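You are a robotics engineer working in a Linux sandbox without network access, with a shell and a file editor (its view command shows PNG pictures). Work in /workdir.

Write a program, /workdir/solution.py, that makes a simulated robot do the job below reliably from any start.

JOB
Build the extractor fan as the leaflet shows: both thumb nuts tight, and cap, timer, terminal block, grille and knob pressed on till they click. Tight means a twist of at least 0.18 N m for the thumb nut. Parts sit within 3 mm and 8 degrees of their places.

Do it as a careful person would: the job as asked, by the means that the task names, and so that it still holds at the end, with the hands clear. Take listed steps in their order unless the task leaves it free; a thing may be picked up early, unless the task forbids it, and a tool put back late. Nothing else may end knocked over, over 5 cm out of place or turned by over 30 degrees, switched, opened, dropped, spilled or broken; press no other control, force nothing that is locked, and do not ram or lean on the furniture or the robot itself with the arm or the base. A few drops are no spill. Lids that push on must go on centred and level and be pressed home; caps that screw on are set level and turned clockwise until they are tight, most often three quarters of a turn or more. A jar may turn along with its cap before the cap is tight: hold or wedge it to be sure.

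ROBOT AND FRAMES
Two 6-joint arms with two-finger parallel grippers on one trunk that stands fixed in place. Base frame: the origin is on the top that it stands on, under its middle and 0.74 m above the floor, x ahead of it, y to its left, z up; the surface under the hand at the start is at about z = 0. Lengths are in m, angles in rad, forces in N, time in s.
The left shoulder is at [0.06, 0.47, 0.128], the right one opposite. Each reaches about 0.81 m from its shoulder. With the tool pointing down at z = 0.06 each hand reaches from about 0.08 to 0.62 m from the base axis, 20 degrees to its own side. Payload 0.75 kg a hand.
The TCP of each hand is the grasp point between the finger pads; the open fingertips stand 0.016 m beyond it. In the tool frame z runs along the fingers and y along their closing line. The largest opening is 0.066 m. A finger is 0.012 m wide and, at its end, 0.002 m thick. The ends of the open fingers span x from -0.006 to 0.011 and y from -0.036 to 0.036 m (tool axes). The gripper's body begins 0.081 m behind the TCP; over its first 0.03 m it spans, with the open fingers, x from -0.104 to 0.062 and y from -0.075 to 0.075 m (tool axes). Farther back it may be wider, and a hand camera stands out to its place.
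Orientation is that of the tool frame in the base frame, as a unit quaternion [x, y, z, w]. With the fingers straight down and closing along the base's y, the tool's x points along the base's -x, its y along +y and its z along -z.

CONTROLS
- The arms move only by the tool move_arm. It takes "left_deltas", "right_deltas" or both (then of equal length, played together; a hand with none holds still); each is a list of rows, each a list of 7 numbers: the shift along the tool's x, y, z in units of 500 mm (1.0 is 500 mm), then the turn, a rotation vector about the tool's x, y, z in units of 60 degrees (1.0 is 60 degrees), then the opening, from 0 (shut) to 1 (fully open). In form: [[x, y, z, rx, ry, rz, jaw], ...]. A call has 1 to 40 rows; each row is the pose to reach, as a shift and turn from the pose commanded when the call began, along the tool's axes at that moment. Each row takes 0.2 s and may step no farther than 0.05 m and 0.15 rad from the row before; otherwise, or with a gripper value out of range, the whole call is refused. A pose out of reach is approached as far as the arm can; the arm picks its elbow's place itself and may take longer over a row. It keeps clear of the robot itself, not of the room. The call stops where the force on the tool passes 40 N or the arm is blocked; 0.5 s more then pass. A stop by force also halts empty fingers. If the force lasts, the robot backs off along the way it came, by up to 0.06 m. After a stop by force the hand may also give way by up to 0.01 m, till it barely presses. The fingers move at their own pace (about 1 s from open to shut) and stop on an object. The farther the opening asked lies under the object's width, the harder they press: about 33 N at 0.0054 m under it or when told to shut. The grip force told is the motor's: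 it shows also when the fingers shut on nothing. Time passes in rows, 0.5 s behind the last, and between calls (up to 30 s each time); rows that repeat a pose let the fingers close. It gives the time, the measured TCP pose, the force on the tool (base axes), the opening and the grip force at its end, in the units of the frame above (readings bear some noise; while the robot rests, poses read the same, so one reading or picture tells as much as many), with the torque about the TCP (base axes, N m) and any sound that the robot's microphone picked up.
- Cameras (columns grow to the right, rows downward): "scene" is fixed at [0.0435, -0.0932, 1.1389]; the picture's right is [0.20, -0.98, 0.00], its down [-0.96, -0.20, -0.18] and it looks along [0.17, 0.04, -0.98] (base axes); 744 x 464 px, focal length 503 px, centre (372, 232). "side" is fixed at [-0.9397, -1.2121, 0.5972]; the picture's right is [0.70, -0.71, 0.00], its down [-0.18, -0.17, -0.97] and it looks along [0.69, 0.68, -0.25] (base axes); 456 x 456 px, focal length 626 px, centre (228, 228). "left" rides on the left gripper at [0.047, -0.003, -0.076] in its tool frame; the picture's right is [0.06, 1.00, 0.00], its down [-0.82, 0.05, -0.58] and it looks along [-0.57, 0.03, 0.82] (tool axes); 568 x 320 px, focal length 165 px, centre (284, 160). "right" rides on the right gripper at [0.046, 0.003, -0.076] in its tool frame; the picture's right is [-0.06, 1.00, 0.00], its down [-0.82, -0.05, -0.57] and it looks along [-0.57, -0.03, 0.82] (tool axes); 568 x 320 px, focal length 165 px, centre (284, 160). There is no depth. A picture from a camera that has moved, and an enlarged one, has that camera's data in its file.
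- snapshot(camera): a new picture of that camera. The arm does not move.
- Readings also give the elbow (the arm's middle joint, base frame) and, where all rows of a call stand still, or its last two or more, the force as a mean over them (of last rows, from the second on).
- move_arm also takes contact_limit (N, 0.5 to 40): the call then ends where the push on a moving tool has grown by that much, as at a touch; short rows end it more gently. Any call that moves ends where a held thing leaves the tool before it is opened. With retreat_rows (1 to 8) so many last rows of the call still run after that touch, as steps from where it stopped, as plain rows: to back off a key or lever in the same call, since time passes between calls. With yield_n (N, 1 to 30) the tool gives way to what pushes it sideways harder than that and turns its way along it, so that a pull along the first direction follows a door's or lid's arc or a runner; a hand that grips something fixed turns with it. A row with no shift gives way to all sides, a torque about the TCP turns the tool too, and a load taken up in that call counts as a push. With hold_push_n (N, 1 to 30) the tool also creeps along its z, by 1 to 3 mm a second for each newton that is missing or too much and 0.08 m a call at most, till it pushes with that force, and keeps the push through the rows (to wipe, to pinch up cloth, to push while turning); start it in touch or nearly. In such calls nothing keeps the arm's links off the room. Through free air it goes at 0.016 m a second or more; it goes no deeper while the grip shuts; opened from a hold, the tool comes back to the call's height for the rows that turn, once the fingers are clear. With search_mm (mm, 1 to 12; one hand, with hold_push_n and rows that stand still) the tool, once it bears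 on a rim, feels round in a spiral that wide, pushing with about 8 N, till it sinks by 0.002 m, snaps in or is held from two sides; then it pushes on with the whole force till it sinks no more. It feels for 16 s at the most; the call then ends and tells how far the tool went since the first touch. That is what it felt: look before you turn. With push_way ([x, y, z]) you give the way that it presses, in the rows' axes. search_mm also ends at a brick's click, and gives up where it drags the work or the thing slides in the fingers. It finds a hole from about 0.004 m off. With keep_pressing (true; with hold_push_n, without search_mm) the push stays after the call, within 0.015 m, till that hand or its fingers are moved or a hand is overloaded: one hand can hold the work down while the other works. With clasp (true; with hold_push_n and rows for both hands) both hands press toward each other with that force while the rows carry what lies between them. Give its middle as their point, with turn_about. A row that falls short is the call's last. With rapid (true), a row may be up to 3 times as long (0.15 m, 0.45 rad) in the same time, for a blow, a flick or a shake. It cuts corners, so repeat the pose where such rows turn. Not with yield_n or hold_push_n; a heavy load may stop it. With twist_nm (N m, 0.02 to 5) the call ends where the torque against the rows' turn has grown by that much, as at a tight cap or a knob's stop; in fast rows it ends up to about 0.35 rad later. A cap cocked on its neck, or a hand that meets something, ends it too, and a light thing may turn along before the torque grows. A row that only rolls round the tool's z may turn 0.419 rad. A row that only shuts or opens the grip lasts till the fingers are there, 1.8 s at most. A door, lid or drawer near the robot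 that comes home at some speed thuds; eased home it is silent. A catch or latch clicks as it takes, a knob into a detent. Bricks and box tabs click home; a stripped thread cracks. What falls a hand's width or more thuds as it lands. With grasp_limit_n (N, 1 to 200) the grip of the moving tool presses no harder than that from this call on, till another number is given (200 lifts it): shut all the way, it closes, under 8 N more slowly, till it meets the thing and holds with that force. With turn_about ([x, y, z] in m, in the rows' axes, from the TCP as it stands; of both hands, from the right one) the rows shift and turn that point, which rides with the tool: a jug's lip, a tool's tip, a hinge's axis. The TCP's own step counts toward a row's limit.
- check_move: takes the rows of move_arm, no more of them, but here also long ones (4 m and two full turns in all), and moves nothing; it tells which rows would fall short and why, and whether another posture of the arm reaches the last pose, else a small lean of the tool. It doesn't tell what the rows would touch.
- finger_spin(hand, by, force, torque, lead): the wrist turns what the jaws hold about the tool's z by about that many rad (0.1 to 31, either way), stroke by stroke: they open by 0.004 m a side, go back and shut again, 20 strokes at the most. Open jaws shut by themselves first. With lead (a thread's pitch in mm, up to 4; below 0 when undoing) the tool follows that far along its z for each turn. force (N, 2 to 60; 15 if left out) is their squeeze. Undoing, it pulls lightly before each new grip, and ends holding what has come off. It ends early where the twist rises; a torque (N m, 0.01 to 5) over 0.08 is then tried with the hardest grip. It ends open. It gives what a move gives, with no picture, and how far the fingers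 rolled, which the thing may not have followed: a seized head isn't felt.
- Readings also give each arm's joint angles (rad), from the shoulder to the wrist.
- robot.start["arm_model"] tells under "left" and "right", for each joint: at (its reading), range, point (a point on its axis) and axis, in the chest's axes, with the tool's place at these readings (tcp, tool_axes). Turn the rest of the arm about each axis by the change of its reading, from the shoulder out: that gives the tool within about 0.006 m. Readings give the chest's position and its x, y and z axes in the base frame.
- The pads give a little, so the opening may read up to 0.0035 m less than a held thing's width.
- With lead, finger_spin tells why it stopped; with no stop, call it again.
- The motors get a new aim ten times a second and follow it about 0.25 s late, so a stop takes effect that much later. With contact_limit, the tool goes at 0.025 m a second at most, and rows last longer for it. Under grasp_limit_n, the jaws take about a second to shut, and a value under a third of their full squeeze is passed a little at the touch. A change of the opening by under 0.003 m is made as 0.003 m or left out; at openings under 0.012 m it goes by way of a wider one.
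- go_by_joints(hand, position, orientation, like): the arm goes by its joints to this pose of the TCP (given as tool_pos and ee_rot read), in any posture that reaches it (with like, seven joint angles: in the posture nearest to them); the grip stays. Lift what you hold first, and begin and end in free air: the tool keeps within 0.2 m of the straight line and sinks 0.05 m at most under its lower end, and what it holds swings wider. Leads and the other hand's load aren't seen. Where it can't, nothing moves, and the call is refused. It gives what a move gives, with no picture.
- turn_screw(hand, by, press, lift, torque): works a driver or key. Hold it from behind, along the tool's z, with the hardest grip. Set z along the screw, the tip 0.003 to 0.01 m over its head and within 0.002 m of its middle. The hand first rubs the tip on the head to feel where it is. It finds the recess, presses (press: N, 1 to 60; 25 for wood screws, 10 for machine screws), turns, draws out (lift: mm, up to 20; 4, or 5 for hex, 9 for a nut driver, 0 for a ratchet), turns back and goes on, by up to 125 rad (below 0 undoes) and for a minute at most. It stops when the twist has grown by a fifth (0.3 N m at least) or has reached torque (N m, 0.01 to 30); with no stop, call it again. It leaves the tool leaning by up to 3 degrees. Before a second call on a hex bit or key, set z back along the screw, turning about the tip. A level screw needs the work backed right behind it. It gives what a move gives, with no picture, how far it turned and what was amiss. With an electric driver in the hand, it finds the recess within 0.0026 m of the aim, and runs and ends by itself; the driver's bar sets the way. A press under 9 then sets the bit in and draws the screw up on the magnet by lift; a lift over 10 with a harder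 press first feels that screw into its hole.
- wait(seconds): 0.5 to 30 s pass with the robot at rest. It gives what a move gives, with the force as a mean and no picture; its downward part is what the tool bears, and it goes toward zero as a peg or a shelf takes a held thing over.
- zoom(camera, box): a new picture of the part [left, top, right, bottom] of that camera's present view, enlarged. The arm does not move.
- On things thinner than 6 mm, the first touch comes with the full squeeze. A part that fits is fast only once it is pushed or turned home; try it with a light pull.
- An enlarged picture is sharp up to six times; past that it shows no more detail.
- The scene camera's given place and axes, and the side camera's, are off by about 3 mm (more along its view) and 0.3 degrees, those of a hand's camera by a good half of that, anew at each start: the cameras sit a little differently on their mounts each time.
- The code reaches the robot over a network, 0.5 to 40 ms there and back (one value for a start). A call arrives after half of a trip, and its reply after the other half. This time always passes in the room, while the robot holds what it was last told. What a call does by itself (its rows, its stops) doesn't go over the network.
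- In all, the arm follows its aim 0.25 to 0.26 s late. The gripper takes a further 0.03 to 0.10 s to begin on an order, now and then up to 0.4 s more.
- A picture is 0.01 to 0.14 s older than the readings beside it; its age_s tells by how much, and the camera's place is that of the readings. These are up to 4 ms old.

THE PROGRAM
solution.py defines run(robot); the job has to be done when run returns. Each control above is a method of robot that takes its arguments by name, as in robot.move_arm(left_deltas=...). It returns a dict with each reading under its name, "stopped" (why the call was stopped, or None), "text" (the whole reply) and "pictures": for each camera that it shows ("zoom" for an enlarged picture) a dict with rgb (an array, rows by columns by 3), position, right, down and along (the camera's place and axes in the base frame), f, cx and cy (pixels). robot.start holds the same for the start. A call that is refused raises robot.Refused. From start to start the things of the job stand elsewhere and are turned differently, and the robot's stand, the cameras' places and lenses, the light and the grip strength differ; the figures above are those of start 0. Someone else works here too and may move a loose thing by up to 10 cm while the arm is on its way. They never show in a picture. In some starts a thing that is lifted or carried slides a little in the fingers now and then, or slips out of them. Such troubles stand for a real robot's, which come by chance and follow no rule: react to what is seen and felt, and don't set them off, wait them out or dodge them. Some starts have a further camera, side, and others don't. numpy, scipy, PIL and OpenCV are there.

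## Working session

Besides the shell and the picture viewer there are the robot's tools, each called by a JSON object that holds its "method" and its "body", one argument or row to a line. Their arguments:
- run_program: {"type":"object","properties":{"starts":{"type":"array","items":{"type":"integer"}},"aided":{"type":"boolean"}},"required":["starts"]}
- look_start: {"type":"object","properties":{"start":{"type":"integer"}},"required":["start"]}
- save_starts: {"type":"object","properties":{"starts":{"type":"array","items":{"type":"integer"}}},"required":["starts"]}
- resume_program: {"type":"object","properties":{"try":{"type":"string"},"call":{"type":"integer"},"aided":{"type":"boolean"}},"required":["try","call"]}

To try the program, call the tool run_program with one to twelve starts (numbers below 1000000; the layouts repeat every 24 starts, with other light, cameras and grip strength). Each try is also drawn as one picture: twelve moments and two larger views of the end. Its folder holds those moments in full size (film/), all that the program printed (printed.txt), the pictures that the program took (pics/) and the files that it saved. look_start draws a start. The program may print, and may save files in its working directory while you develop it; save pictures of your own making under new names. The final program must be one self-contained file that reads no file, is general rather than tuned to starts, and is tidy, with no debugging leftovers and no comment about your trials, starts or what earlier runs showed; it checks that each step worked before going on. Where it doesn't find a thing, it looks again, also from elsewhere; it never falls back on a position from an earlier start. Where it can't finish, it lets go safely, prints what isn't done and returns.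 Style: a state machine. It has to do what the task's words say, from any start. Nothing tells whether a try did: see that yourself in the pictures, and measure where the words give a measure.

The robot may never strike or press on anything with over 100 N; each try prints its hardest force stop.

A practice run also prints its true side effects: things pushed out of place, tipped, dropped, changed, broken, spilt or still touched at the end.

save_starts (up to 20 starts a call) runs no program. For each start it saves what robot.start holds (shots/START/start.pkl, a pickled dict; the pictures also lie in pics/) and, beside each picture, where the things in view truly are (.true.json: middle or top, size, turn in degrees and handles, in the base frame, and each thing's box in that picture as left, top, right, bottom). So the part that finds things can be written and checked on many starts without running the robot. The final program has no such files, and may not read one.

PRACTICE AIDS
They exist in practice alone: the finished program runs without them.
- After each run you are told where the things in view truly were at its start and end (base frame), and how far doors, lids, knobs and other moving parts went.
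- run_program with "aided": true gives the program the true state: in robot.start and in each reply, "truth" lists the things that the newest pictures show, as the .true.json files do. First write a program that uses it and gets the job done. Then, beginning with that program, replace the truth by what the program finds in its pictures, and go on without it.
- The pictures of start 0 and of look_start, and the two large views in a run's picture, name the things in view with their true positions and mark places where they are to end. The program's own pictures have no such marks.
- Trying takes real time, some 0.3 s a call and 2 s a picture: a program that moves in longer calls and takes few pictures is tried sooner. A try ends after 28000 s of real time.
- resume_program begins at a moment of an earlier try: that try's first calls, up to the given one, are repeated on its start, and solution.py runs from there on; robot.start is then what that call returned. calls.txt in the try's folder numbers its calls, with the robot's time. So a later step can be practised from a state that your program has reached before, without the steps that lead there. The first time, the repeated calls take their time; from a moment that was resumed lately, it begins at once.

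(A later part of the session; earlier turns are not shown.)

```bash
cd /workdir && cat src/c_shapes.py src/d_arm.py
```

```text
# ---------------------------------------------------------------- the parts (sizes in mm)

GREY, FLOOR, DARK = (165, 165, 162), (135, 135, 132), (55, 55, 55)
BLUE, ORANGE, WHITE = (45, 95, 200), (225, 115, 35), (240, 238, 228)
RED, TEAL, BRASS, FOAM, HOLE = (205, 45, 40), (50, 150, 135), (200, 150, 40), (90, 130, 205), (5, 5, 5)
AXIS = (-24, 0)
STUDS = ((82, -62), (-82, 62))
KNOB_SHAFT = (52, 36.2)


def plate_shape():
    shape = Shape(2).box(0, 0, 198.4, 158.6, 4.5, 6, FLOOR)
    shape.box(7, -58, 53.3, 21.4, 6, 6.4, (70, 70, 70), edges='top')
    shape.lathe([(24.75, 6), (24.75, 13.1), (21.4, 13.1), (21.4, 6)], GREY, *AXIS)
    shape.lathe([(14.3, 6), (14.3, 16.2), (11.4, 16.2), (11.4, 6)], DARK, 66, -2)
    scroll = [turn_z((18 * k - 10) * DEG)[:2, 0] * (52.45 + k) + AXIS for k in range(16)]
    for a, b in zip(scroll, scroll[1:]):
        shape.box(*(a + b) / 2, norm(b - a) + .4, 2.9, 6, 44.5, GREY, np.arctan2(*(b - a)[::-1]), 'ridge')
    for stud in STUDS:
        post = [(5.9, 6), (5.9, 64.1), (2.95, 64.1, ANY), (2.95, 79.2), (2, 80.2), (0, 80.2)]
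        shape.lathe(post, GREY, *stud, soft=(2, 3))
    for sign in (1, -1):
        shape.box(0, sign * 73.3, 120, 2.2, 6, 13.3, GREY).box(sign * 93.3, 0, 2.2, 90, 6, 13.3, GREY)
        for y, dx, dy, colour in ((43, 26.7, 40.7, BLUE), (-33, 24.7, 16.7, ORANGE)):
            shape.box(66 + sign * (dx + 3.1) / 2, y, 3.1, dy + 6.2, 6, 14.1, colour)
            shape.box(66, y + sign * (dy + 3.1) / 2, dx + 6.2, 3.1, 6, 14.1, colour)
    return shape




def hood_shape():
    shape = Shape(1.5).box(0, 0, 200, 160, 0, 62, WHITE)
    shape.box(52, 24, 35.5, 84, 62, 76, WHITE, edges='top foot')
    shape.lathe([(33.25, 62), (33.25, 69), (29.6, 69), (29.6, 62)], WHITE, *AXIS)
    shape.lathe([(25.3, 62.05), (0, 62.05)], DARK, *AXIS)
    for yaw in (0, np.pi / 2):
        shape.box(*AXIS, 50.6, 3.8, 59, 62.1, WHITE, yaw, 'ridge')
    for stud in STUDS:
        shape.lathe([(3.85, 62.05), (0, 62.05)], DARK, *stud)
    return shape.lathe([(2.9, 76), (2.9, 84.3), (2.2, 85), (0, 85)], GREY, *KNOB_SHAFT, soft=(1,))


def motor_shape():
    body = [(21, 0), (21, 13.4, (80, 60, 20)), (21, 16, ANY), (21, 20.9, GREY), (19.9, 22, (215, 210, 200))]
    shaft = [(7, 22, BRASS), (7, 24), (3, 24, ANY), (3, 50), (1.9, 51), (0, 51)]
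    return Shape(.7).lathe(body + shaft, ANY)


def impeller_shape():
    profile = [(45.9, 0), (45.9, 2), (12.9, 2), (12.9, 18.5), (3.1, 18.5, HOLE), (3.1, 0)]
    return Shape(.7).lathe(profile, DARK, soft=(2,))


def cap_shape():
    profile = [(10, 0), (10, 10.9, RED), (9.2, 12), (7.1, 12.9), (3.8, 13.6), (0, 13.8)]
    return Shape(.5).lathe(profile, (130, 25, 20), soft=(2, 3, 4))


def capacitor_shape():
    sleeve = (190, 190, 175)
    profile = [(11, 0), (11, 28.4, (30, 30, 30)), (11, 30, sleeve), (11, 36.7), (10, 37.8, WHITE), (0, 37.8)]
    return Shape(.5).lathe(profile, sleeve)


def terminal_shape():
    return Shape(.6).box(0, 0, 23.6, 15.6, .2, 27.8, ORANGE)


def timer_shape():
    return Shape(.7).box(0, 0, 25.6, 39.5, .2, 31.8, BLUE)


def nut_shape():
    profile = [(13.5, 4.5), (13.5, 14.5), (13, 15, (75, 75, 72)), (3.27, 15, HOLE), (3.27, 4.5)]
    return Shape(.5).lathe(profile, (40, 40, 40))


def pad_shape():
    return Shape(1).lathe([(29, 0), (29, 15.8), (28, 17), (0, 17)], FOAM)


def knob_shape():
    return Shape(.5).lathe([(11, 0), (11, 13), (10, 14), (0, 14)], TEAL)


def grille_shape():
    rings = [(radius, 20.75, (DARK, WHITE)[k % 2]) for k, radius in enumerate((33.65, 29.6, 25.6, 21.7, 17.6))]
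    boss = [(14.5, 20.75, WHITE), (14.5, 33.2), (13, 35.5), (0, 35.5)]
    return Shape(.8).lathe([(37.9, 0), (37.9, 20.75)] + rings + boss, WHITE, soft=(7,))


def tray_shape(colour):
    shape = Shape(3).box(0, 0, 246, 246, 0, 4, colour, edges='')
    for sign in (1, -1):
        shape.box(sign * 123, 0, 4, 250, 0, 12, colour, edges='ridge')
        shape.box(0, sign * 123, 250, 4, 0, 12, colour, edges='ridge')
    return shape
# ---------------------------------------------------------------- the arms

JOINT_LOW = np.array([-3.0, -1.78, .45, -3.0, .15, -2.98])
JOINT_HIGH = np.array([3.0, 1.19, 3.04, 3.0, 2.15, 2.98])
JOINT_STIFFNESS = np.array([43, 265, 227, 78, 37, 10.4])        # N m / rad
JOINT_DRAG = np.array([2, 14, 8.5, 3, 4, 4.5]) * 1e-3           # lag behind the aim from friction
UPPER_ARM, FOREARM, HAND = np.array([.05955, 0, .3]), .3, .2
FULL_OPENING = .066
# How far joint zeros, the arm's foot and the camera's mount may be from what the robot tells.
FLAW_SPREAD = np.r_[[.012] * 3, [.06] * 3, [.005] * 3, [.007] * 3, [.0017] * 3, [.003] * 3]
PADS = np.array([3.5, 0, 10]) * MM                              # where the fingers pinch, in the tool's frame
TIP = np.array([4, 0, 16]) * MM
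# A finger's cross-sections: z, from x, to x, and from y, to y beyond half the opening (mm).
FINGER = np.array([(16, -1.5, 9.5, -.3, 2), (0, -6.5, 12, .5, 6.5), (-20, -15, 16.5, 2.5, 16.5),
                   (-37, -22, 20.5, 4, 23), (-52, -28.5, 30, 5.5, 26), (-74, -24, 24, 6, 28)])
# The rail, the cameras, their bracket and the wrist, with a margin: ranges of x, y and z (mm).
HAND_BLOCKS = (((-32, 32), (-80, 80), (-110, -70)), ((32, 66), (-36, 36), (-95, -69)),
               ((-60, -32), (-36, 36), (-110, -78)), ((-119, -60), (-36, 36), (-140, -91)),
               ((-36, 36), (-40, 40), (-230, -124)))


def hand_at(point, yaw=0., lean=0.):
    """The tool's pose that puts the pads at this point."""
    return tool_pose(point, yaw, lean) @ frame(None, -PADS)


def finger_points(sections, opening, across=2):
    return np.array([(x, y + opening / 2 / MM, z) for z, x0, x1, y0, y1 in sections
                     for x in np.linspace(x0, x1, across) for y in (y0, y1)]) * MM


@functools.cache
def hand_points(opening):
    """Points all over the hand's surface."""
    finger = finger_points(np.vstack([np.linspace(a, b, 4) for a, b in zip(FINGER, FINGER[1:])]), opening, 4)
    blocks = [np.array(list(itertools.product(*(np.linspace(a, b, (b - a) // 14 + 2) for a, b in block)))) * MM
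              for block in HAND_BLOCKS]
    return np.vstack([finger, finger * [1, -1, 1], *blocks])


class Trouble(Exception):
    """A step did not go as it should."""


class Arm:
    """One arm and its camera. All poses are true ones: the readings corrected for the arm's flaws."""

    def __init__(self, robot, side):
        self.robot, self.side = robot, side
        self.sign = -1 if side == 'left' else 1
        self.shoulder = np.array([.06, -self.sign * .47, .128])
        self.flaws = np.zeros(18)
        self.sounds, self.shunned = '', []
        self.take(robot.start)
        self.jaw = self.opening
        self.aim = self.joints - self.sag(self.joints)
        self.heading, self.astray = np.zeros(6), False
        self.wide = View(robot.start['pictures'][side])
        self.mount = inv(self.told) @ self.wide.told

    # -- kinematics

    def chain(self, joints):
        """The ideal arm's tool pose, joint axes and points on them."""
        waist = turn_z(self.sign * joints[0])
        upper = waist @ turn_y(joints[1])
        fore = upper @ turn_y(joints[2])
        rolled = fore @ turn_z(self.sign * joints[3])
        hand = rolled @ turn_y(joints[4]) @ turn_z(self.sign * joints[5])
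        elbow = self.shoulder + upper @ UPPER_ARM
        wrist = elbow + FOREARM * fore[:, 2]
        axes = [self.sign * UP, waist[:, 1], waist[:, 1], self.sign * fore[:, 2], rolled[:, 1],
                self.sign * hand[:, 2]]
        points = [self.shoulder, self.shoulder, elbow, wrist, wrist, wrist]
        return frame(hand, wrist + HAND * hand[:, 2]), np.array(axes), np.array(points)

    def ideal_joints(self, pose):
        x, y, z = pose[:3, 3] - HAND * pose[:3, 2] - self.shoulder
        upper, crook = norm(UPPER_ARM), np.arctan2(UPPER_ARM[0], UPPER_ARM[2])
        span = np.clip(norm([x, y, z]), .02, upper + FOREARM - 1e-6)
        heading = np.arctan2(y, x)
        lift = np.arctan2(np.hypot(x, y), z) - crook - np.arccos(
            (upper ** 2 + span ** 2 - FOREARM ** 2) / (2 * upper * span))
        bend = np.pi + crook - np.arccos((upper ** 2 + FOREARM ** 2 - span ** 2) / (2 * upper * FOREARM))
        hand = (turn_z(heading) @ turn_y(lift + bend)).T @ pose[:3, :3]
        return np.array([self.sign * heading, lift, bend, self.sign * np.arctan2(hand[1, 2], hand[0, 2]),
                         np.arccos(np.clip(hand[2, 2], -1, 1)),
                         self.sign * np.arctan2(hand[2, 1], -hand[2, 0])])

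    def foot(self, flaws):
        return moved(frame(None, self.shoulder), flaws[6:12]) @ frame(None, -self.shoulder)

    def pose_at(self, joints, flaws=None):
        flaws = self.flaws if flaws is None else flaws
        return self.foot(flaws) @ self.chain(joints + flaws[:6])[0]

    def camera_at(self, joints, flaws=None):
        flaws = self.flaws if flaws is None else flaws
        return self.pose_at(joints, flaws) @ moved(self.mount, flaws[12:])

    def joints_for(self, pose):
        return self.ideal_joints(inv(self.foot(self.flaws)) @ pose) - self.flaws[:6]

    def reaches(self, pose, margin=0.):
        joints = self.joints_for(pose)
        return bool(((joints > JOINT_LOW + margin) & (joints < JOINT_HIGH - margin)).all())

    def strain(self, pose):
        """How awkward a pose is for the arm, or how like one that has gone wrong; infinite if out of reach."""
        joints = self.joints_for(pose)
        if not ((joints > JOINT_LOW + .1) & (joints < JOINT_HIGH - .1)).all():
            return np.inf
        bent = .3 * joints[5] ** 2 + .5 * joints[3] ** 2 + 6 * max(joints[2] - 2.15, 0) ** 2 + 1.5 * (1 + pose[2, 2])
        return bent + sum(3 * np.exp(-np.square((joints - other) / .4).sum()) for other in self.shunned)

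    def jacobian(self, joints):
        pose, axes, points = self.chain(joints + self.flaws[:6])
        return np.vstack([np.cross(axes, pose[:3, 3] - points).T, axes.T])

    def sag(self, joints):
        """How far the arm's own weight pulls the joints past their aim."""
        reach = norm((self.chain(joints)[2][3] - self.shoulder)[:2])
        return np.array([0, .038 * reach, .004, 0, 0, 0])

    @property
    def pose(self):
        return self.pose_at(self.joints)

    # -- moving

    def take(self, reply):
        self.reply = reply
        self.told = frame(Rotation.from_quat(reply[self.side + '_ee_rot']).as_matrix(),
                          reply[self.side + '_tool_pos'])
        self.joints = self.ideal_joints(self.told)
        self.opening = reply[self.side + '_opening']
        self.sounds += ' '.join(line for line in reply['text'].splitlines() if line.startswith('heard'))

    def send(self, aims, **options):
        """Run the joints through these aims, in rows that the robot accepts."""
        rows, last = [], self.aim
        for aim in aims:
            change = between(self.chain(last)[0], self.chain(aim)[0])
            count = int(max(norm(change[:3]) / .04, norm(change[3:]) / .13)) + 1
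            rows += list(np.linspace(last, aim, count + 1)[1:])
            last = aim
        for first in range(0, len(rows), 22):
            origin, deltas = inv(self.chain(self.aim)[0]), []
            for self.aim in rows[first:first + 22]:
                change = between(np.eye(4), origin @ self.chain(self.aim)[0])
                deltas.append([*(change / np.repeat([.5, np.pi / 3], 3)).tolist(),
                               float(np.clip(self.jaw / FULL_OPENING, 0, 1))])
            self.take(self.robot.move_arm(**{self.side + '_deltas': deltas}, **options))
            if self.reply['stopped'] or 'out of reach' in self.reply['text']:
                self.lose_aim()
                raise Trouble(self.reply['stopped'] or 'a pose is out of reach')

    def travel(self, *poses, pace=.03):
        """Go through free air along straight lines, easing in and out."""
        way = [self.joints]
        for pose in poses:
            if not self.reaches(pose):
                raise Trouble('a pose is out of reach')
            start, goal = way[-1], self.joints_for(pose)
            origin = self.pose_at(start)[:3, 3]
            count = int(max(norm(pose[:3, 3] - origin) / pace, np.abs(goal - start).max() / (4 * pace))) + 2
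            for t in np.linspace(0, 1, count + 1)[1:]:
                t -= np.sin(2 * np.pi * t) / 12
                blend = start + t * (goal - start)
                straight = frame(self.pose_at(blend)[:3, :3], origin + t * (pose[:3, 3] - origin))
                joints = self.joints_for(straight)
                way.append(joints if self.reaches(straight) and np.abs(joints - blend).max() < 1 else blend)
        aims, lead = [], self.aim - self.joints + self.sag(self.joints)
        for before, joints in zip(way, way[1:]):
            lead = np.clip(lead + 8 * (joints - before), -JOINT_DRAG, JOINT_DRAG)
            aims.append(joints - self.sag(joints) + lead)
        self.send(aims + aims[-1:])
        self.heading = lead / JOINT_DRAG

    def creep(self, pose, pace=.002):
        """Go a short way from where the tool is, allowing for the friction in the joints."""
        change = self.joints_for(pose) - self.joints
        heading = np.where(np.abs(change) > 8e-4, np.sign(change), self.heading)
        start = self.aim + .7 * (heading - self.heading) * JOINT_DRAG
        count = int(norm(pose[:3, 3] - self.pose[:3, 3]) / pace) + 1
        self.heading = heading
        self.send([start + change * t for t in (*np.linspace(0, 1, count + 1)[1:], 1)])

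    def settle(self, pose, tolerance=.5 * MM, tries=4):
        """Come down to a pose from above, and correct until the tool is right over it."""
        if self.pose[2, 3] > pose[2, 3] + .012:
            self.travel(raised(pose, .008), pace=.012)
        self.creep(raised(pose, .004))
        for _ in range(tries):
            self.creep(frame(pose[:3, :3], [*pose[:2, 3], min(pose[2, 3], self.pose[2, 3] + .001)]))
            if norm((self.pose - pose)[:2, 3]) < tolerance:
                break

    def push(self, depth, force, pace=.002):
        """Go straight down by depth, then bear down with this force."""
        start, lead = self.pose, self.aim - self.joints
        down = self.joints_for(raised(start, -MM)) - self.joints
        heading = np.where(np.abs(down) > 4e-4, np.sign(down), self.heading)
        lead = lead + .7 * (heading - self.heading) * JOINT_DRAG
        self.heading = heading
        aims = [self.joints_for(raised(start, -d)) + lead for d in np.linspace(0, depth, int(depth / pace) + 2)[1:]]
        give = -self.jacobian(self.joints)[2] / JOINT_STIFFNESS
        aims += [aims[-1] + give * f for f in np.linspace(0, force, int(force / 3) + 2)[1:]]
        self.send(aims + aims[-1:])

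    def twist(self, angle):
        """Roll the hand clockwise about its own axis; returns the torque it then bears, friction included."""
        roll = self.sign * angle * np.eye(6)[5]
        self.heading[5] = self.sign
        self.send([self.aim + roll] * 2)
        lag = self.sign * (self.aim - self.joints)[5]
        return (self.reply[self.side + '_torque'][2] + lag * JOINT_STIFFNESS[5]) / 2

    def push_to_click(self, most):
        """Bear down harder and harder, by this much at the most; tells whether a click was heard."""
        for _ in range(most // 4):
            if 'snap' not in self.sounds:
                self.push(0, 4)
        return 'snap' in self.sounds

    def relax(self):
        """Stop bearing on whatever the tool touches."""
        self.heading = np.zeros(6)
        self.send([self.joints - self.sag(self.joints)] * 2)

    def grip(self, opening, squeeze=200):
        self.jaw = opening
        self.send([self.aim] * 2, grasp_limit_n=squeeze)

    def lose_aim(self):
        """The robot has changed the arm's aim by itself: guess it until it can be set anew."""
        self.aim, self.heading, self.astray = self.joints - self.sag(self.joints), np.zeros(6), True

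    def regain_aim(self):
        """In free air, set the aim to a known pose."""
        pose = self.chain(self.aim)[0]
        self.take(self.robot.go_by_joints(hand=self.side, position=pose[:3, 3].tolist(),
                                          orientation=Rotation.from_matrix(pose[:3, :3]).as_quat().tolist(),
                                          like=list(self.reply[self.side + '_joint angles'])))
        self.astray = False

    # -- looking

    def look(self, points=None):
        """A picture from the hand's camera, enlarged so that it just holds these points."""
        self.wide.pose = self.camera_at(self.joints)
        view = photograph(self.robot, self.side, self.wide, points)
        view.joints = self.ideal_joints(view.told @ inv(self.mount))
        view.pose, view.tool = self.camera_at(view.joints), self.pose_at(view.joints)
        for sign in (1, -1):
            for k in range(len(FINGER) - 1):
                hull = finger_points(FINGER[k:k + 2] + [0, -1.5, 1.5, -.7, 1.5], self.opening)
                view.cover(apply(view.tool, hull * [1, sign, 1]), 2)
        return view

    def calibrate(self, sightings, landmark, doubt):
        """Find the arm's flaws, and the landmark's pose, from sightings of it.

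        A sighting: joint readings, the landmark's pose before the camera, and a weight matrix."""
        spread = np.r_[FLAW_SPREAD, doubt]

        def misfit(scaled):
            flaws, pose = (scaled * spread)[:18], moved(landmark, (scaled * spread)[18:])
            return np.concatenate([scaled] + [weight @ between(pose, self.camera_at(joints, flaws) @ seen)
                                              for joints, seen, weight in sightings])

        scaled = np.r_[self.flaws / FLAW_SPREAD, np.zeros(6)]
        for _ in range(3):
            now = misfit(scaled)
            slope = np.array([misfit(scaled + 1e-3 * unit) - now for unit in np.eye(24)]).T / 1e-3
            scaled -= np.linalg.lstsq(slope, now, rcond=None)[0]
        self.flaws = (scaled * spread)[:18]
        return moved(landmark, (scaled * spread)[18:]), norm(misfit(scaled)[24:].reshape(-1, 6), axis=1)


def photograph(robot, camera, wide, points=None):
    """A new picture, enlarged around these points; wide is the camera's whole view."""
    if points is not None:
        pixels = np.clip(wide.project(points), 0, wide.size)
        low, high = pixels.min(0), pixels.max(0)
        size = wide.size * np.clip(((high - low) / wide.size).max(), 1 / 6, 1)
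        if size[0] < .95 * wide.size[0]:
            corner = np.clip((low + high - size) / 2, 0, wide.size - size)
            box = [int(x) for x in (*corner, *(corner + size))]
            return View(robot.zoom(camera=camera, box=box)['pictures']['zoom'])
    return View(robot.snapshot(camera=camera)['pictures'][camera])
```

```bash
cd /workdir && cat src/e_parts.py src/f_bench.py
```

```text
# ---------------------------------------------------------------- what is known of the things

QUARTER_X, QUARTER_Y = turn([np.pi / 2, 0, 0]), turn([0, np.pi / 2, 0])


class Part:
    """A thing, and where it is: on the table, in a hand or on another part (sizes are given in mm).

    pinch, width: the point at which it is gripped, and how wide it is there.
    on, seat: the part that takes it, and its place on that part.
    entry: how far above its seat it meets its socket or shaft.
    sides: in how many turns about its height it looks alike (0: it is round)."""

    def __init__(self, name, shape, colour, size, pinch, width=None, on=None, seat=(0, 0, 0), entry=0, sides=0,
                 clicks=False, squeeze=200):
        self.name, self.shape, self.colour, self.size = name, shape, colour, np.array(size) * MM
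        self.pinch, self.width = np.array(pinch) * MM, (width or size[0]) * MM
        self.on, self.seat, self.entry = on, np.array(seat) * MM, entry * MM
        self.sides, self.clicks, self.squeeze = sides, clicks, squeeze
        self.host, self.local = None, None
        self.fast = False       # it has clicked home, or is screwed tight
        self.ruled_out = []

    @property
    def pose(self):
        return self.local if self.host is None else self.host.pose @ self.local

    @property
    def known(self):
        return self.local is not None and getattr(self.host, 'known', True)

    def put(self, pose, host=None):
        self.host, self.local = host, pose if host is None else inv(host.pose) @ pose

    @property
    def middle(self):
        return apply(self.pose, self.size * UP / 2)

    def corners(self, margin=0., pose=None):
        signs = np.array(list(itertools.product((-1, 1), repeat=3)))
        return apply(self.pose if pose is None else pose, signs * (self.size / 2 + margin) + self.size * UP / 2)

    def distances(self, points, limit):
        """How far these points are from the part, up to limit."""
        local = apply(inv(self.pose), points)
        near = (np.abs(local - self.size * UP / 2) < self.size / 2 + limit).all(1)
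        distances = np.full(len(points), limit)
        if near.any():
            distances[near] = np.minimum(self.shape.distance(local[near]), limit)
        return distances

    def resting(self, spot, axes):
        """The pose in which it rests on this spot, turned as these axes tell."""
        middle = spot + np.abs(axes[2]) @ self.size / 2 * UP
        return frame(axes, middle - axes[:, 2] * self.size[2] / 2)

    def attitudes(self):
        """The turns in which to look for it."""
        if not self.sides:
            return [np.eye(3)]
        leans = [np.eye(3), QUARTER_X, QUARTER_Y] if self.sides == 2 else [np.eye(3)]
        step = 15 if self.sides == 2 else 5
        return [turn_z(yaw * DEG) @ lean for lean in leans for yaw in range(0, 360 // self.sides, step)]


def fan_parts():
    """The fan's parts, in the leaflet's order."""
    plate = Part('back plate', plate_shape(), (144, 140, 128), (200, 160, 80), (28.3, -1, 26), 3, sides=1)
    motor = Part('motor', motor_shape(), (210, 202, 180), (42, 42, 51), (0, 0, 16),
                 on=plate, seat=(*AXIS, 6), entry=7.1)
    impeller = Part('impeller', impeller_shape(), (63, 62, 58), (92, 92, 19), (0, 0, 11), 26,
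                    on=motor, seat=(0, 0, 24), entry=27)
    cap = Part('cap', cap_shape(), (206, 72, 62), (20, 20, 14), (0, 0, 8.5),
               on=motor, seat=(0, 0, 42.5), entry=8.5, clicks=True)
    terminal = Part('terminal block', terminal_shape(), (220, 125, 50), (24, 16, 28), (0, 0, 19),
                    on=plate, seat=(66, -33, 6), entry=8.1, sides=2, clicks=True)
    capacitor = Part('capacitor', capacitor_shape(), (220, 213, 193), (22, 22, 38), (0, 0, 26),
                     on=plate, seat=(66, -2, 6), entry=10.2)
    timer = Part('timer', timer_shape(), (75, 120, 189), (26, 40, 32), (0, 0, 21),
                 on=plate, seat=(66, 43, 6), entry=8.1, sides=2, clicks=True)
    hood = Part('hood', hood_shape(), (240, 235, 215), (200, 160, 85), (52, 0, 72.5), 35.5,
                on=plate, seat=(0, 0, 6), entry=15, sides=1)
    nuts = [Part('thumb nut', nut_shape(), (75, 73, 68), (27, 27, 15), (0, 0, 10),
                 on=plate, seat=(*stud, 68), entry=12) for stud in STUDS]
    pad = Part('filter pad', pad_shape(), (80, 107, 151), (58, 58, 17), (0, 0, 15.5),
               on=hood, seat=(*AXIS, 62), entry=7, squeeze=6)
    knob = Part('knob', knob_shape(), (75, 168, 148), (22, 22, 14), (0, 0, 8.5),
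                on=hood, seat=(*KNOB_SHAFT, 76), entry=9, clicks=True)
    grille = Part('grille', grille_shape(), (225, 220, 200), (76, 76, 35.5), (0, 0, 29.5), 29,
                  on=hood, seat=(*AXIS, 62), entry=7, clicks=True)
    return [plate, motor, impeller, cap, terminal, capacitor, timer, hood, *nuts, pad, knob, grille]


def trays():
    return [Part(name, tray_shape(colour), colour, (250, 250, 12), (0, 0, 4), sides=4)
            for name, colour in (('green tray', (101, 144, 104)), ('blue tray', (100, 140, 180)))]


def surroundings():
    """The robot's own feet and mast, and the far end of the table, where the leaflet leans."""
    shape = Shape().lathe([(48, 0), (48, 40), (32, 40), (32, 600), (0, 600)], DARK, outlined=False)
    for y in (-470, 470):
        shape.lathe([(105, 0), (105, 30), (75, 30), (75, 180), (0, 180)], DARK, 60, y, outlined=False)
    for step in range(6):
        shape.box(720 + 30 * step, 0, 400, 1200, 0, 45 * (step + 1), DARK, edges='')
    part = Part('surroundings', shape, DARK, (2000, 2000, 600), (0, 0, 0))
    part.put(np.eye(4))
    return part


# ---------------------------------------------------------------- finding things

TABLE = (200, 185, 150)
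CELL = .002
FIELD = np.stack(np.meshgrid(np.arange(.03, .55, CELL), np.arange(-.42, .62, CELL), 0., indexing='ij'), -1)[:, :, 0]


def tone(rgb):
    """Brightness and two colour ratios, all as logarithms."""
    log = np.log(np.asarray(rgb, 'f4') + 15)
    return np.stack([log.mean(-1), log[..., 0] - log[..., 1], log[..., 2] - log[..., 1]], -1)


def likeness(tones, colour):
    wanted = tone(colour)
    spread = .05 + .22 * norm(wanted[1:])
    return np.exp(-.5 * np.square((tones - wanted) / [.35, spread, spread]).sum(-1))


def tint_of(view):
    """What the light and the camera add to each tone, judged by the table's top."""
    tones = tone(view.rgb[::4, ::4]).reshape(-1, 3) - tone(TABLE)
    table = tones[(np.abs(tones) < [.45, .12, .15]).all(1)]
    return np.median(table, 0) if len(table) > 200 else np.zeros(3)


def likely_spots(view, part, count):
    """Where the picture shows a patch of the part's size and colour: (score, spot), the best first."""
    sizes = np.sort(part.size)[1:] if part.sides == 2 else part.size[:2]
    inner = min(sizes) / 2 - .003
    outer = (norm(sizes) if part.sides else sizes[0]) / 2 + .003
    pixels = view.project(FIELD + (part.pinch[2] + .005) * UP)
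    rgb = view.sample(pixels, .7)
    seen = view.shows(pixels.reshape(-1, 2)).reshape(rgb.shape[:2])
    alike = (likeness(tone(rgb) - view.tint, part.colour) * seen).astype('f4')
    disc = cv2.getStructuringElement(cv2.MORPH_ELLIPSE, (2 * int(inner / CELL) + 1,) * 2)
    fill = cv2.filter2D(alike, -1, disc / disc.sum(), borderType=cv2.BORDER_CONSTANT)
    contrast = 0
    for way in (turn_z(k * np.pi / 6)[:2, 0] / CELL for k in range(12)):
        a, b = (np.roll(rgb, np.round(way * radius).astype(int), (0, 1)) for radius in (inner, outer))
        step = np.abs(a - b).sum(-1) / ((a + b).sum(-1) / 2 + 180)
        contrast = contrast + step / (step + .06) / 12
    score, spots = fill * contrast ** 2, []
    for _ in range(count):
        cell = np.unravel_index(score.argmax(), score.shape)
        spots.append((score[cell], FIELD[cell]))
        score[norm(FIELD - FIELD[cell], axis=2) < outer] = 0
    return [(score, spot) for score, spot in spots if score > max(.03, .3 * spots[0][0])]


def recognise(view, part, spot, reach, others=()):
    """The best fit of the part within about reach of this spot, in any attitude: (score, pose)."""
    pixels = reach * view.focal / norm(view.pose[:3, 3] - spot)
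    guesses = []
    for axes in part.attitudes():
        pose = part.resting(spot, axes)
        score, shift = best_shift(view, part.shape, pose, pixels, others)
        height = spot[2] + part.size[2] / 2
        pixel = view.project([*spot[:2], height])
        change = view.at_height(pixel + shift, height) - view.at_height(pixel, height)
        guesses.append((score, frame(axes, pose[:3, 3] + change)))
    guesses.sort(key=lambda guess: -guess[0])
    fits = [fit([view], part.shape, pose, (.01, .01, .002, .002, .002, .2), (8, 6, 4, 3, 2.5, 2.5), others)
            for _, pose in guesses[:4]]
    pose, score, _ = max(fits, key=lambda result: result[1])
    return score, pose


def search(view, part, others=(), count=4):
    """The places where the picture may show the part: (score, pose), the best first."""
    reach = .06 if part.size[0] > .1 else .008
    found = []
    for patch, spot in likely_spots(view, part, 2 if part.size[0] > .1 else count):
        score, pose = recognise(view, part, spot + .002 * UP, reach, others)
        found.append((score * np.sqrt(patch), pose))
    return sorted(found, key=lambda result: -result[0])




# ---------------------------------------------------------------- the bench: seeing and planning

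CLEAR_LEVEL = .125          # a hand and its load cross the table above this height
ELBOW_ROOM = .008           # nearer than this, a thing counts as in the way
ON_TABLE = (.005, .005, .002, .003, .003, .05)      # doubts about a pose: shifts and turns
IN_HAND = (.003, .003, .003, .006, .006, .03)
ASKEW = (.004, .004, .004, .05, .05, .05)
SEEN = .2                   # the least share of its edges by which a hand's camera knows a part
# Where the hand looks at the back plate from, to calibrate itself: yaw, lean, height, distance.
CALIBRATION_VIEWS = ((0, 10, .2, .06), (55, 0, .17, .02), (130, 0, .16, .02), (55, 25, .16, .1),
                     (0, -20, .15, -.04), (-55, 20, .16, .09), (-130, 0, .16, .02), (-15, 30, .15, .12))
SPOTS = np.array(list(itertools.product(np.arange(.1, .47, .02), np.arange(-.3, .53, .02), [0.])))
NO_LOAD = np.zeros((0, 3))


def bearing(vector):
    return np.arctan2(vector[1], vector[0])


def stands(part):
    return tilt_of(part.pose) < 30 * DEG


def cruising(pose, load=NO_LOAD):
    """The pose raised until the hand and its load (points in the tool's frame) pass over everything."""
    lowest = (np.vstack([hand_points(FULL_OPENING), load]) @ pose[2, :3]).min() + pose[2, 3]
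    return raised(pose, max(CLEAR_LEVEL - lowest, 0))


class Bench:
    """The arms and the things before them."""

    def __init__(self, robot):
        self.robot = robot
        self.arms = self.left, self.right = Arm(robot, 'left'), Arm(robot, 'right')
        self.parts, self.trays, self.fixed = fan_parts(), trays(), surroundings()
        self.plate, self.hood, self.nuts = self.parts[0], self.parts[7], self.parts[8:10]
        self.scene, self.scene_fix = View(robot.start['pictures']['scene']), np.eye(4)

    def things(self, *skip):
        return [p for p in self.parts + self.trays if p.known and p not in skip]

    def neighbours(self, part):
        """The shapes and poses of the parts that may hide some of this one."""
        return [(p.shape, p.pose) for p in self.things(part, *self.trays)
                if norm(p.middle - part.middle) < (norm(p.size) + norm(part.size)) / 2 + .03]

    def floor_under(self, point):
        on_tray = any(np.abs(apply(inv(tray.pose), point)[:2]).max() < .125 for tray in self.trays if tray.known)
        return np.array([*point[:2], .004 * on_tray])

    def face_of(self, part):
        """The part by which this one is seen: the hood stands for the back plate that it covers."""
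        return self.hood if part is self.plate and self.hood.host is part else part

    def put_by_face(self, part, pose):
        face = self.face_of(part)
        part.put(pose if face is part else pose @ inv(face.local), part.host)

    # -- seeing

    def scene_view(self):
        view = photograph(self.robot, 'scene', self.scene, FIELD[[0, 0, -1, -1], [0, -1, 0, -1]])
        view.pose = self.scene_fix @ view.told
        return view

    def take_stock(self, view):
        """Check that each loose thing is still at its place, and look for those that are not."""
        view.tint = tint_of(view)
        loose = [self.hood, *self.trays] + sorted(self.parts[:7] + self.parts[8:], key=lambda p: -p.size[:2].prod())
        missing = [p for p in loose if p.host is None and not (p.known and self.still_there(view, p))]
        for part in missing:
            part.local = None
        for part in self.things(*self.trays):
            view.cover(apply(part.pose, part.shape.points))
        for part in missing:
            self.find(view, part)
            if part.known and part not in self.trays:
                view.cover(apply(self.face_of(part).pose, self.face_of(part).shape.points))

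    def still_there(self, view, part):
        if part in self.trays:
            return True
        face = self.face_of(part)
        pose, score, _ = fit([view], face.shape, face.pose, ON_TABLE, (4, 3, 2.5), self.neighbours(face))
        return score > .3 and norm(between(face.pose, pose)[:2]) < .006

    def find(self, view, part):
        for score, pose in search(view, self.face_of(part)):
            if score > .14 and all(norm((pose[:3, 3] - spot)[:2]) > .015 for spot in part.ruled_out):
                self.put_by_face(part, pose)
                floor = self.floor_under(part.middle) * (part not in self.trays or [1, 1, 0])
                part.put(part.resting(floor, part.pose[:3, :3]))
                return

    def measure(self, arm, part, doubt, view=None):
        """Refine a part's pose with a hand's camera; what is mounted on it follows."""
        face = self.face_of(part)
        view = view or arm.look(face.corners(.008))
        others, pose = self.neighbours(face), face.pose
        best = fit([view], face.shape, pose, doubt, others=others)
        if best[1] < .45:
            reach = .012 * view.focal / norm(view.pose[:3, 3] - face.middle)
            guess = shifted_in(view, pose, best_shift(view, face.shape, pose, reach, others)[1])
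            second = fit([view], face.shape, guess, doubt, others=others, prior=pose)
            best = second if second[1] > best[1] + .05 else best
        if best[1] < SEEN:
            raise Trouble(f'the {face.name} is not where it was')
        self.put_by_face(part, best[0])

    def measure_load(self, arm, part):
        """See how a part sits in the fingers: it may have slid in them, or swung about the pads."""
        view = arm.look(part.corners(.014))
        pose, pads, closing = part.pose, apply(arm.pose, PADS), arm.pose[:3, 1]
        swing = np.r_[np.cross(closing, pose[:3, 3] - pads), closing]
        slid = np.c_[np.diag(IN_HAND), .1 * swing]
        reach = .008 * view.focal / norm(view.pose[:3, 3] - pads)
        guesses = [frame(turn(closing * angle), pads) @ frame(None, -pads) @ pose for angle in np.arange(-4, 5) * .07]
        shifts = sorted(((*best_shift(view, part.shape, guess, reach), guess) for guess in guesses),
                        key=lambda result: -result[0])
        fits = [fit([view], part.shape, shifted_in(view, guess, shift), slid, prior=guess)
                for _, shift, guess in shifts[:3]]
        steady = fit([view], part.shape, pose, IN_HAND)
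        pose, score, _ = max([steady, *fits], key=lambda result: result[1] + .05 * (result is steady))
        if score < SEEN:
            raise Trouble('it is not in the fingers as it was')
        part.put(pose, arm)

    def calibrate(self, arm, doubt):
        """Look at the back plate from all round, to learn where the hand truly is."""
        plate, rough, sightings = self.plate, self.plate.pose, []
        ahead, arm.flaws = bearing(rough[:3, 3] - arm.shoulder), 0 * arm.flaws
        for yaw, lean, height, back in CALIBRATION_VIEWS:
            yaw = ahead + yaw * DEG
            point = rough[:3, 3] + height * UP - back * turn_z(yaw)[:, 0]
            poses = [tool_pose(point - pull * turn_z(ahead)[:, 0], yaw, lean * DEG) for pull in np.arange(0, .2, .02)]
            arm.travel(next((pose for pose in poses if arm.reaches(raised(pose, .02), .05)), poses[-1]))
            view, pose = arm.look(plate.corners(.01)), plate.pose
            if len(sightings) < 3:
                guesses = [moved(pose, np.array([0, 0, rise, 0, 0, spin]))
                           for rise in (-.012, 0, .012) for spin in np.arange(-2, 3) * .05]
                _, shift, pose = max(((*best_shift(view, plate.shape, guess, 30 if sightings else 50), guess)
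                                      for guess in guesses), key=lambda result: result[0])
                pose = shifted_in(view, pose, shift)
            pose, score, covariance = fit([view], plate.shape, pose, [.02] * 3 + [.1] * 3, (8, 6, 4, 2.5, 2.5))
            if score > .3:
                weight = inv(np.linalg.cholesky(covariance + np.diag(np.repeat([.0003, .0025], 3) ** 2)))
                sightings.append((view.joints, inv(view.pose) @ pose, weight))
                pose, misfits = arm.calibrate(sightings, rough, doubt)
                plate.put(pose)
        if len(sightings) < 5 or misfits.max() > 6:
            raise Trouble(f'the {arm.side} hand could not calibrate itself on the back plate')

    def correct_scene(self, seen_at):
        """Set the scene camera right by the back plate, which it saw at seen_at and whose true pose is known now."""
        view, plate = self.scene_view(), self.plate
        pose, score, _ = fit([view], plate.shape, seen_at, (.02, .02, .015, .001, .001, .02), (6, 4, 3, 2.5, 2.5))
        if score < .2 or norm(view.project(pose[:3, 3]) - view.project(seen_at[:3, 3])) > 4:
            raise Trouble('it has been moved')
        self.scene_fix = plate.pose @ inv(pose) @ self.scene_fix
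        for part in self.things(plate):
            part.local = None

    def top_is_marked(self, arm, part):
        """Whether the block's face at its top bears the screws or dots of its true top."""
        view = arm.look(part.corners(.008))
        self.measure(arm, part, ON_TABLE, view)
        long_side = np.eye(3)[part.size[:2].argmax()]
        line = np.linspace(-.4, .4, 40)[:, None] * part.size * long_side + part.size * UP
        beside = .36 * part.size * np.cross(UP, long_side)
        middle, *sides = (tone(view.sample(view.project(apply(part.pose, line + k * beside)), 1.))
                          for k in (0, -1, 1))
        return (norm((middle - np.median(np.vstack(sides), 0))[:, 1:], axis=1) > .3).mean() > .15

    # -- planning

    def crowding(self, points, *skip):
        """How close these points come to things; infinite where they touch."""
        distances = np.array([np.minimum(points[:, 2], ELBOW_ROOM)] + [
            part.distances(points, ELBOW_ROOM) for part in [self.fixed, *self.things(*skip)]])
        return np.square(1 - distances / ELBOW_ROOM).sum() if distances.min() > .0007 else np.inf

    def cost(self, arm, pose, opening, *skip, load=NO_LOAD):
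        """How awkward a pose of the hand is; infinite where it can't be had."""
        strain = arm.strain(pose)
        if strain == np.inf or not arm.reaches(cruising(pose, load), .08):
            return np.inf
        return strain + self.crowding(apply(pose, hand_points(round(opening, 3))), *skip)

    def viewpoint(self, arm, point, distance, yaws=np.arange(0, 360, 30) * DEG, leans=(0, 25, 45)):
        """The cost and the pose of the easiest view of a point."""
        poses = [hand_at(point, yaw, lean * DEG) @ frame(None, (-.015, 0, -distance))
                 for yaw in yaws for lean in leans]
        return min(((self.cost(arm, pose, FULL_OPENING), pose) for pose in poses), key=lambda way: way[0])

    def grips(self, arm, part, leans):
        """The ways to take a part: (cost, tool pose in the part's frame, opening), the easiest first."""
        pose, ways = part.pose, []
        point = apply(pose, part.pinch)
        if not stands(part):
            point = part.middle + .002 * pose[:3, 2]
            point[2] = max(point[2], self.floor_under(point)[2] + .0115)
        if part.sides:
            flat = [k for k in range(1 if part.sides == 1 else 3) if abs(pose[2, k]) < .5]
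            closings = [(bearing(pose[:3, k]) + side * np.pi / 2, part.size[k] if k else part.width)
                        for k in flat for side in (1, -1)]
        else:
            closings = [(yaw * DEG, part.width) for yaw in range(0, 360, 15)]
        for (yaw, width), lean in itertools.product(closings, leans):
            tool = hand_at(point, yaw, lean * DEG)
            for gap, penalty in ((.006, 0), (.003, 3)):
                opening = min(width + 2 * gap, FULL_OPENING)
                cost = self.cost(arm, tool, opening, load=apply(inv(tool), part.corners())) + penalty
                if cost < np.inf:
                    ways.append((cost, inv(pose) @ tool, opening))
                    break
        return sorted(ways, key=lambda way: way[0])

    def easiest_seat(self, arm, part, grip, opening):
        """The cost and the pose, on the part that takes it, of the easiest way round to mount a part."""
        step, load = 360 // part.sides if part.sides else 15, part.corners(pose=inv(grip))
        seats = [upright(part.seat, yaw * DEG) for yaw in range(0, 360, step)]
        costs = [self.cost(arm, part.on.pose @ seat @ grip, opening, part, load=load) for seat in seats]
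        return min(costs), seats[np.argmin(costs)]

    def free_spots(self, part, suits):
        """Places on the table or a tray with room for a part."""
        radius = norm(np.sort(part.size)[1:]) / 2 if part.sides else part.size[0] / 2
        ring = np.array([turn_z(k * np.pi / 24)[:, 0] for k in range(48)])
        around = np.vstack([ring * r for r in np.arange(radius + .02, 0, -.008)]) + .009 * UP
        for spot in map(self.floor_under, filter(suits, SPOTS)):
            level = all(self.floor_under(spot + (radius + .012) * way)[2] == spot[2] for way in ring[::6])
            if level and self.crowding(around + spot, part) < 1:
                yield spot

    def easiest_spot(self, arm, part, grips, attitudes, suits):
        """Where to set a part down in one of these attitudes: (grip, opening, pose) or None."""
        ways = []
        for spot, axes in itertools.product(self.free_spots(part, suits), attitudes):
            pose, effort = part.resting(spot, axes), 2 * norm(spot - part.middle)
            ways += [(effort + first + arm.strain(pose @ grip), grip, opening, pose) for first, grip, opening in grips]
        best = np.inf, None
        for least, grip, opening, pose in sorted(ways, key=lambda way: way[0]):
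            if least >= best[0]:
                break
            cost = least - arm.strain(pose @ grip) + self.cost(arm, pose @ grip, opening, part)
            best = min(best, (cost, (grip, opening, pose)), key=lambda way: way[0])
        return best[1]
```

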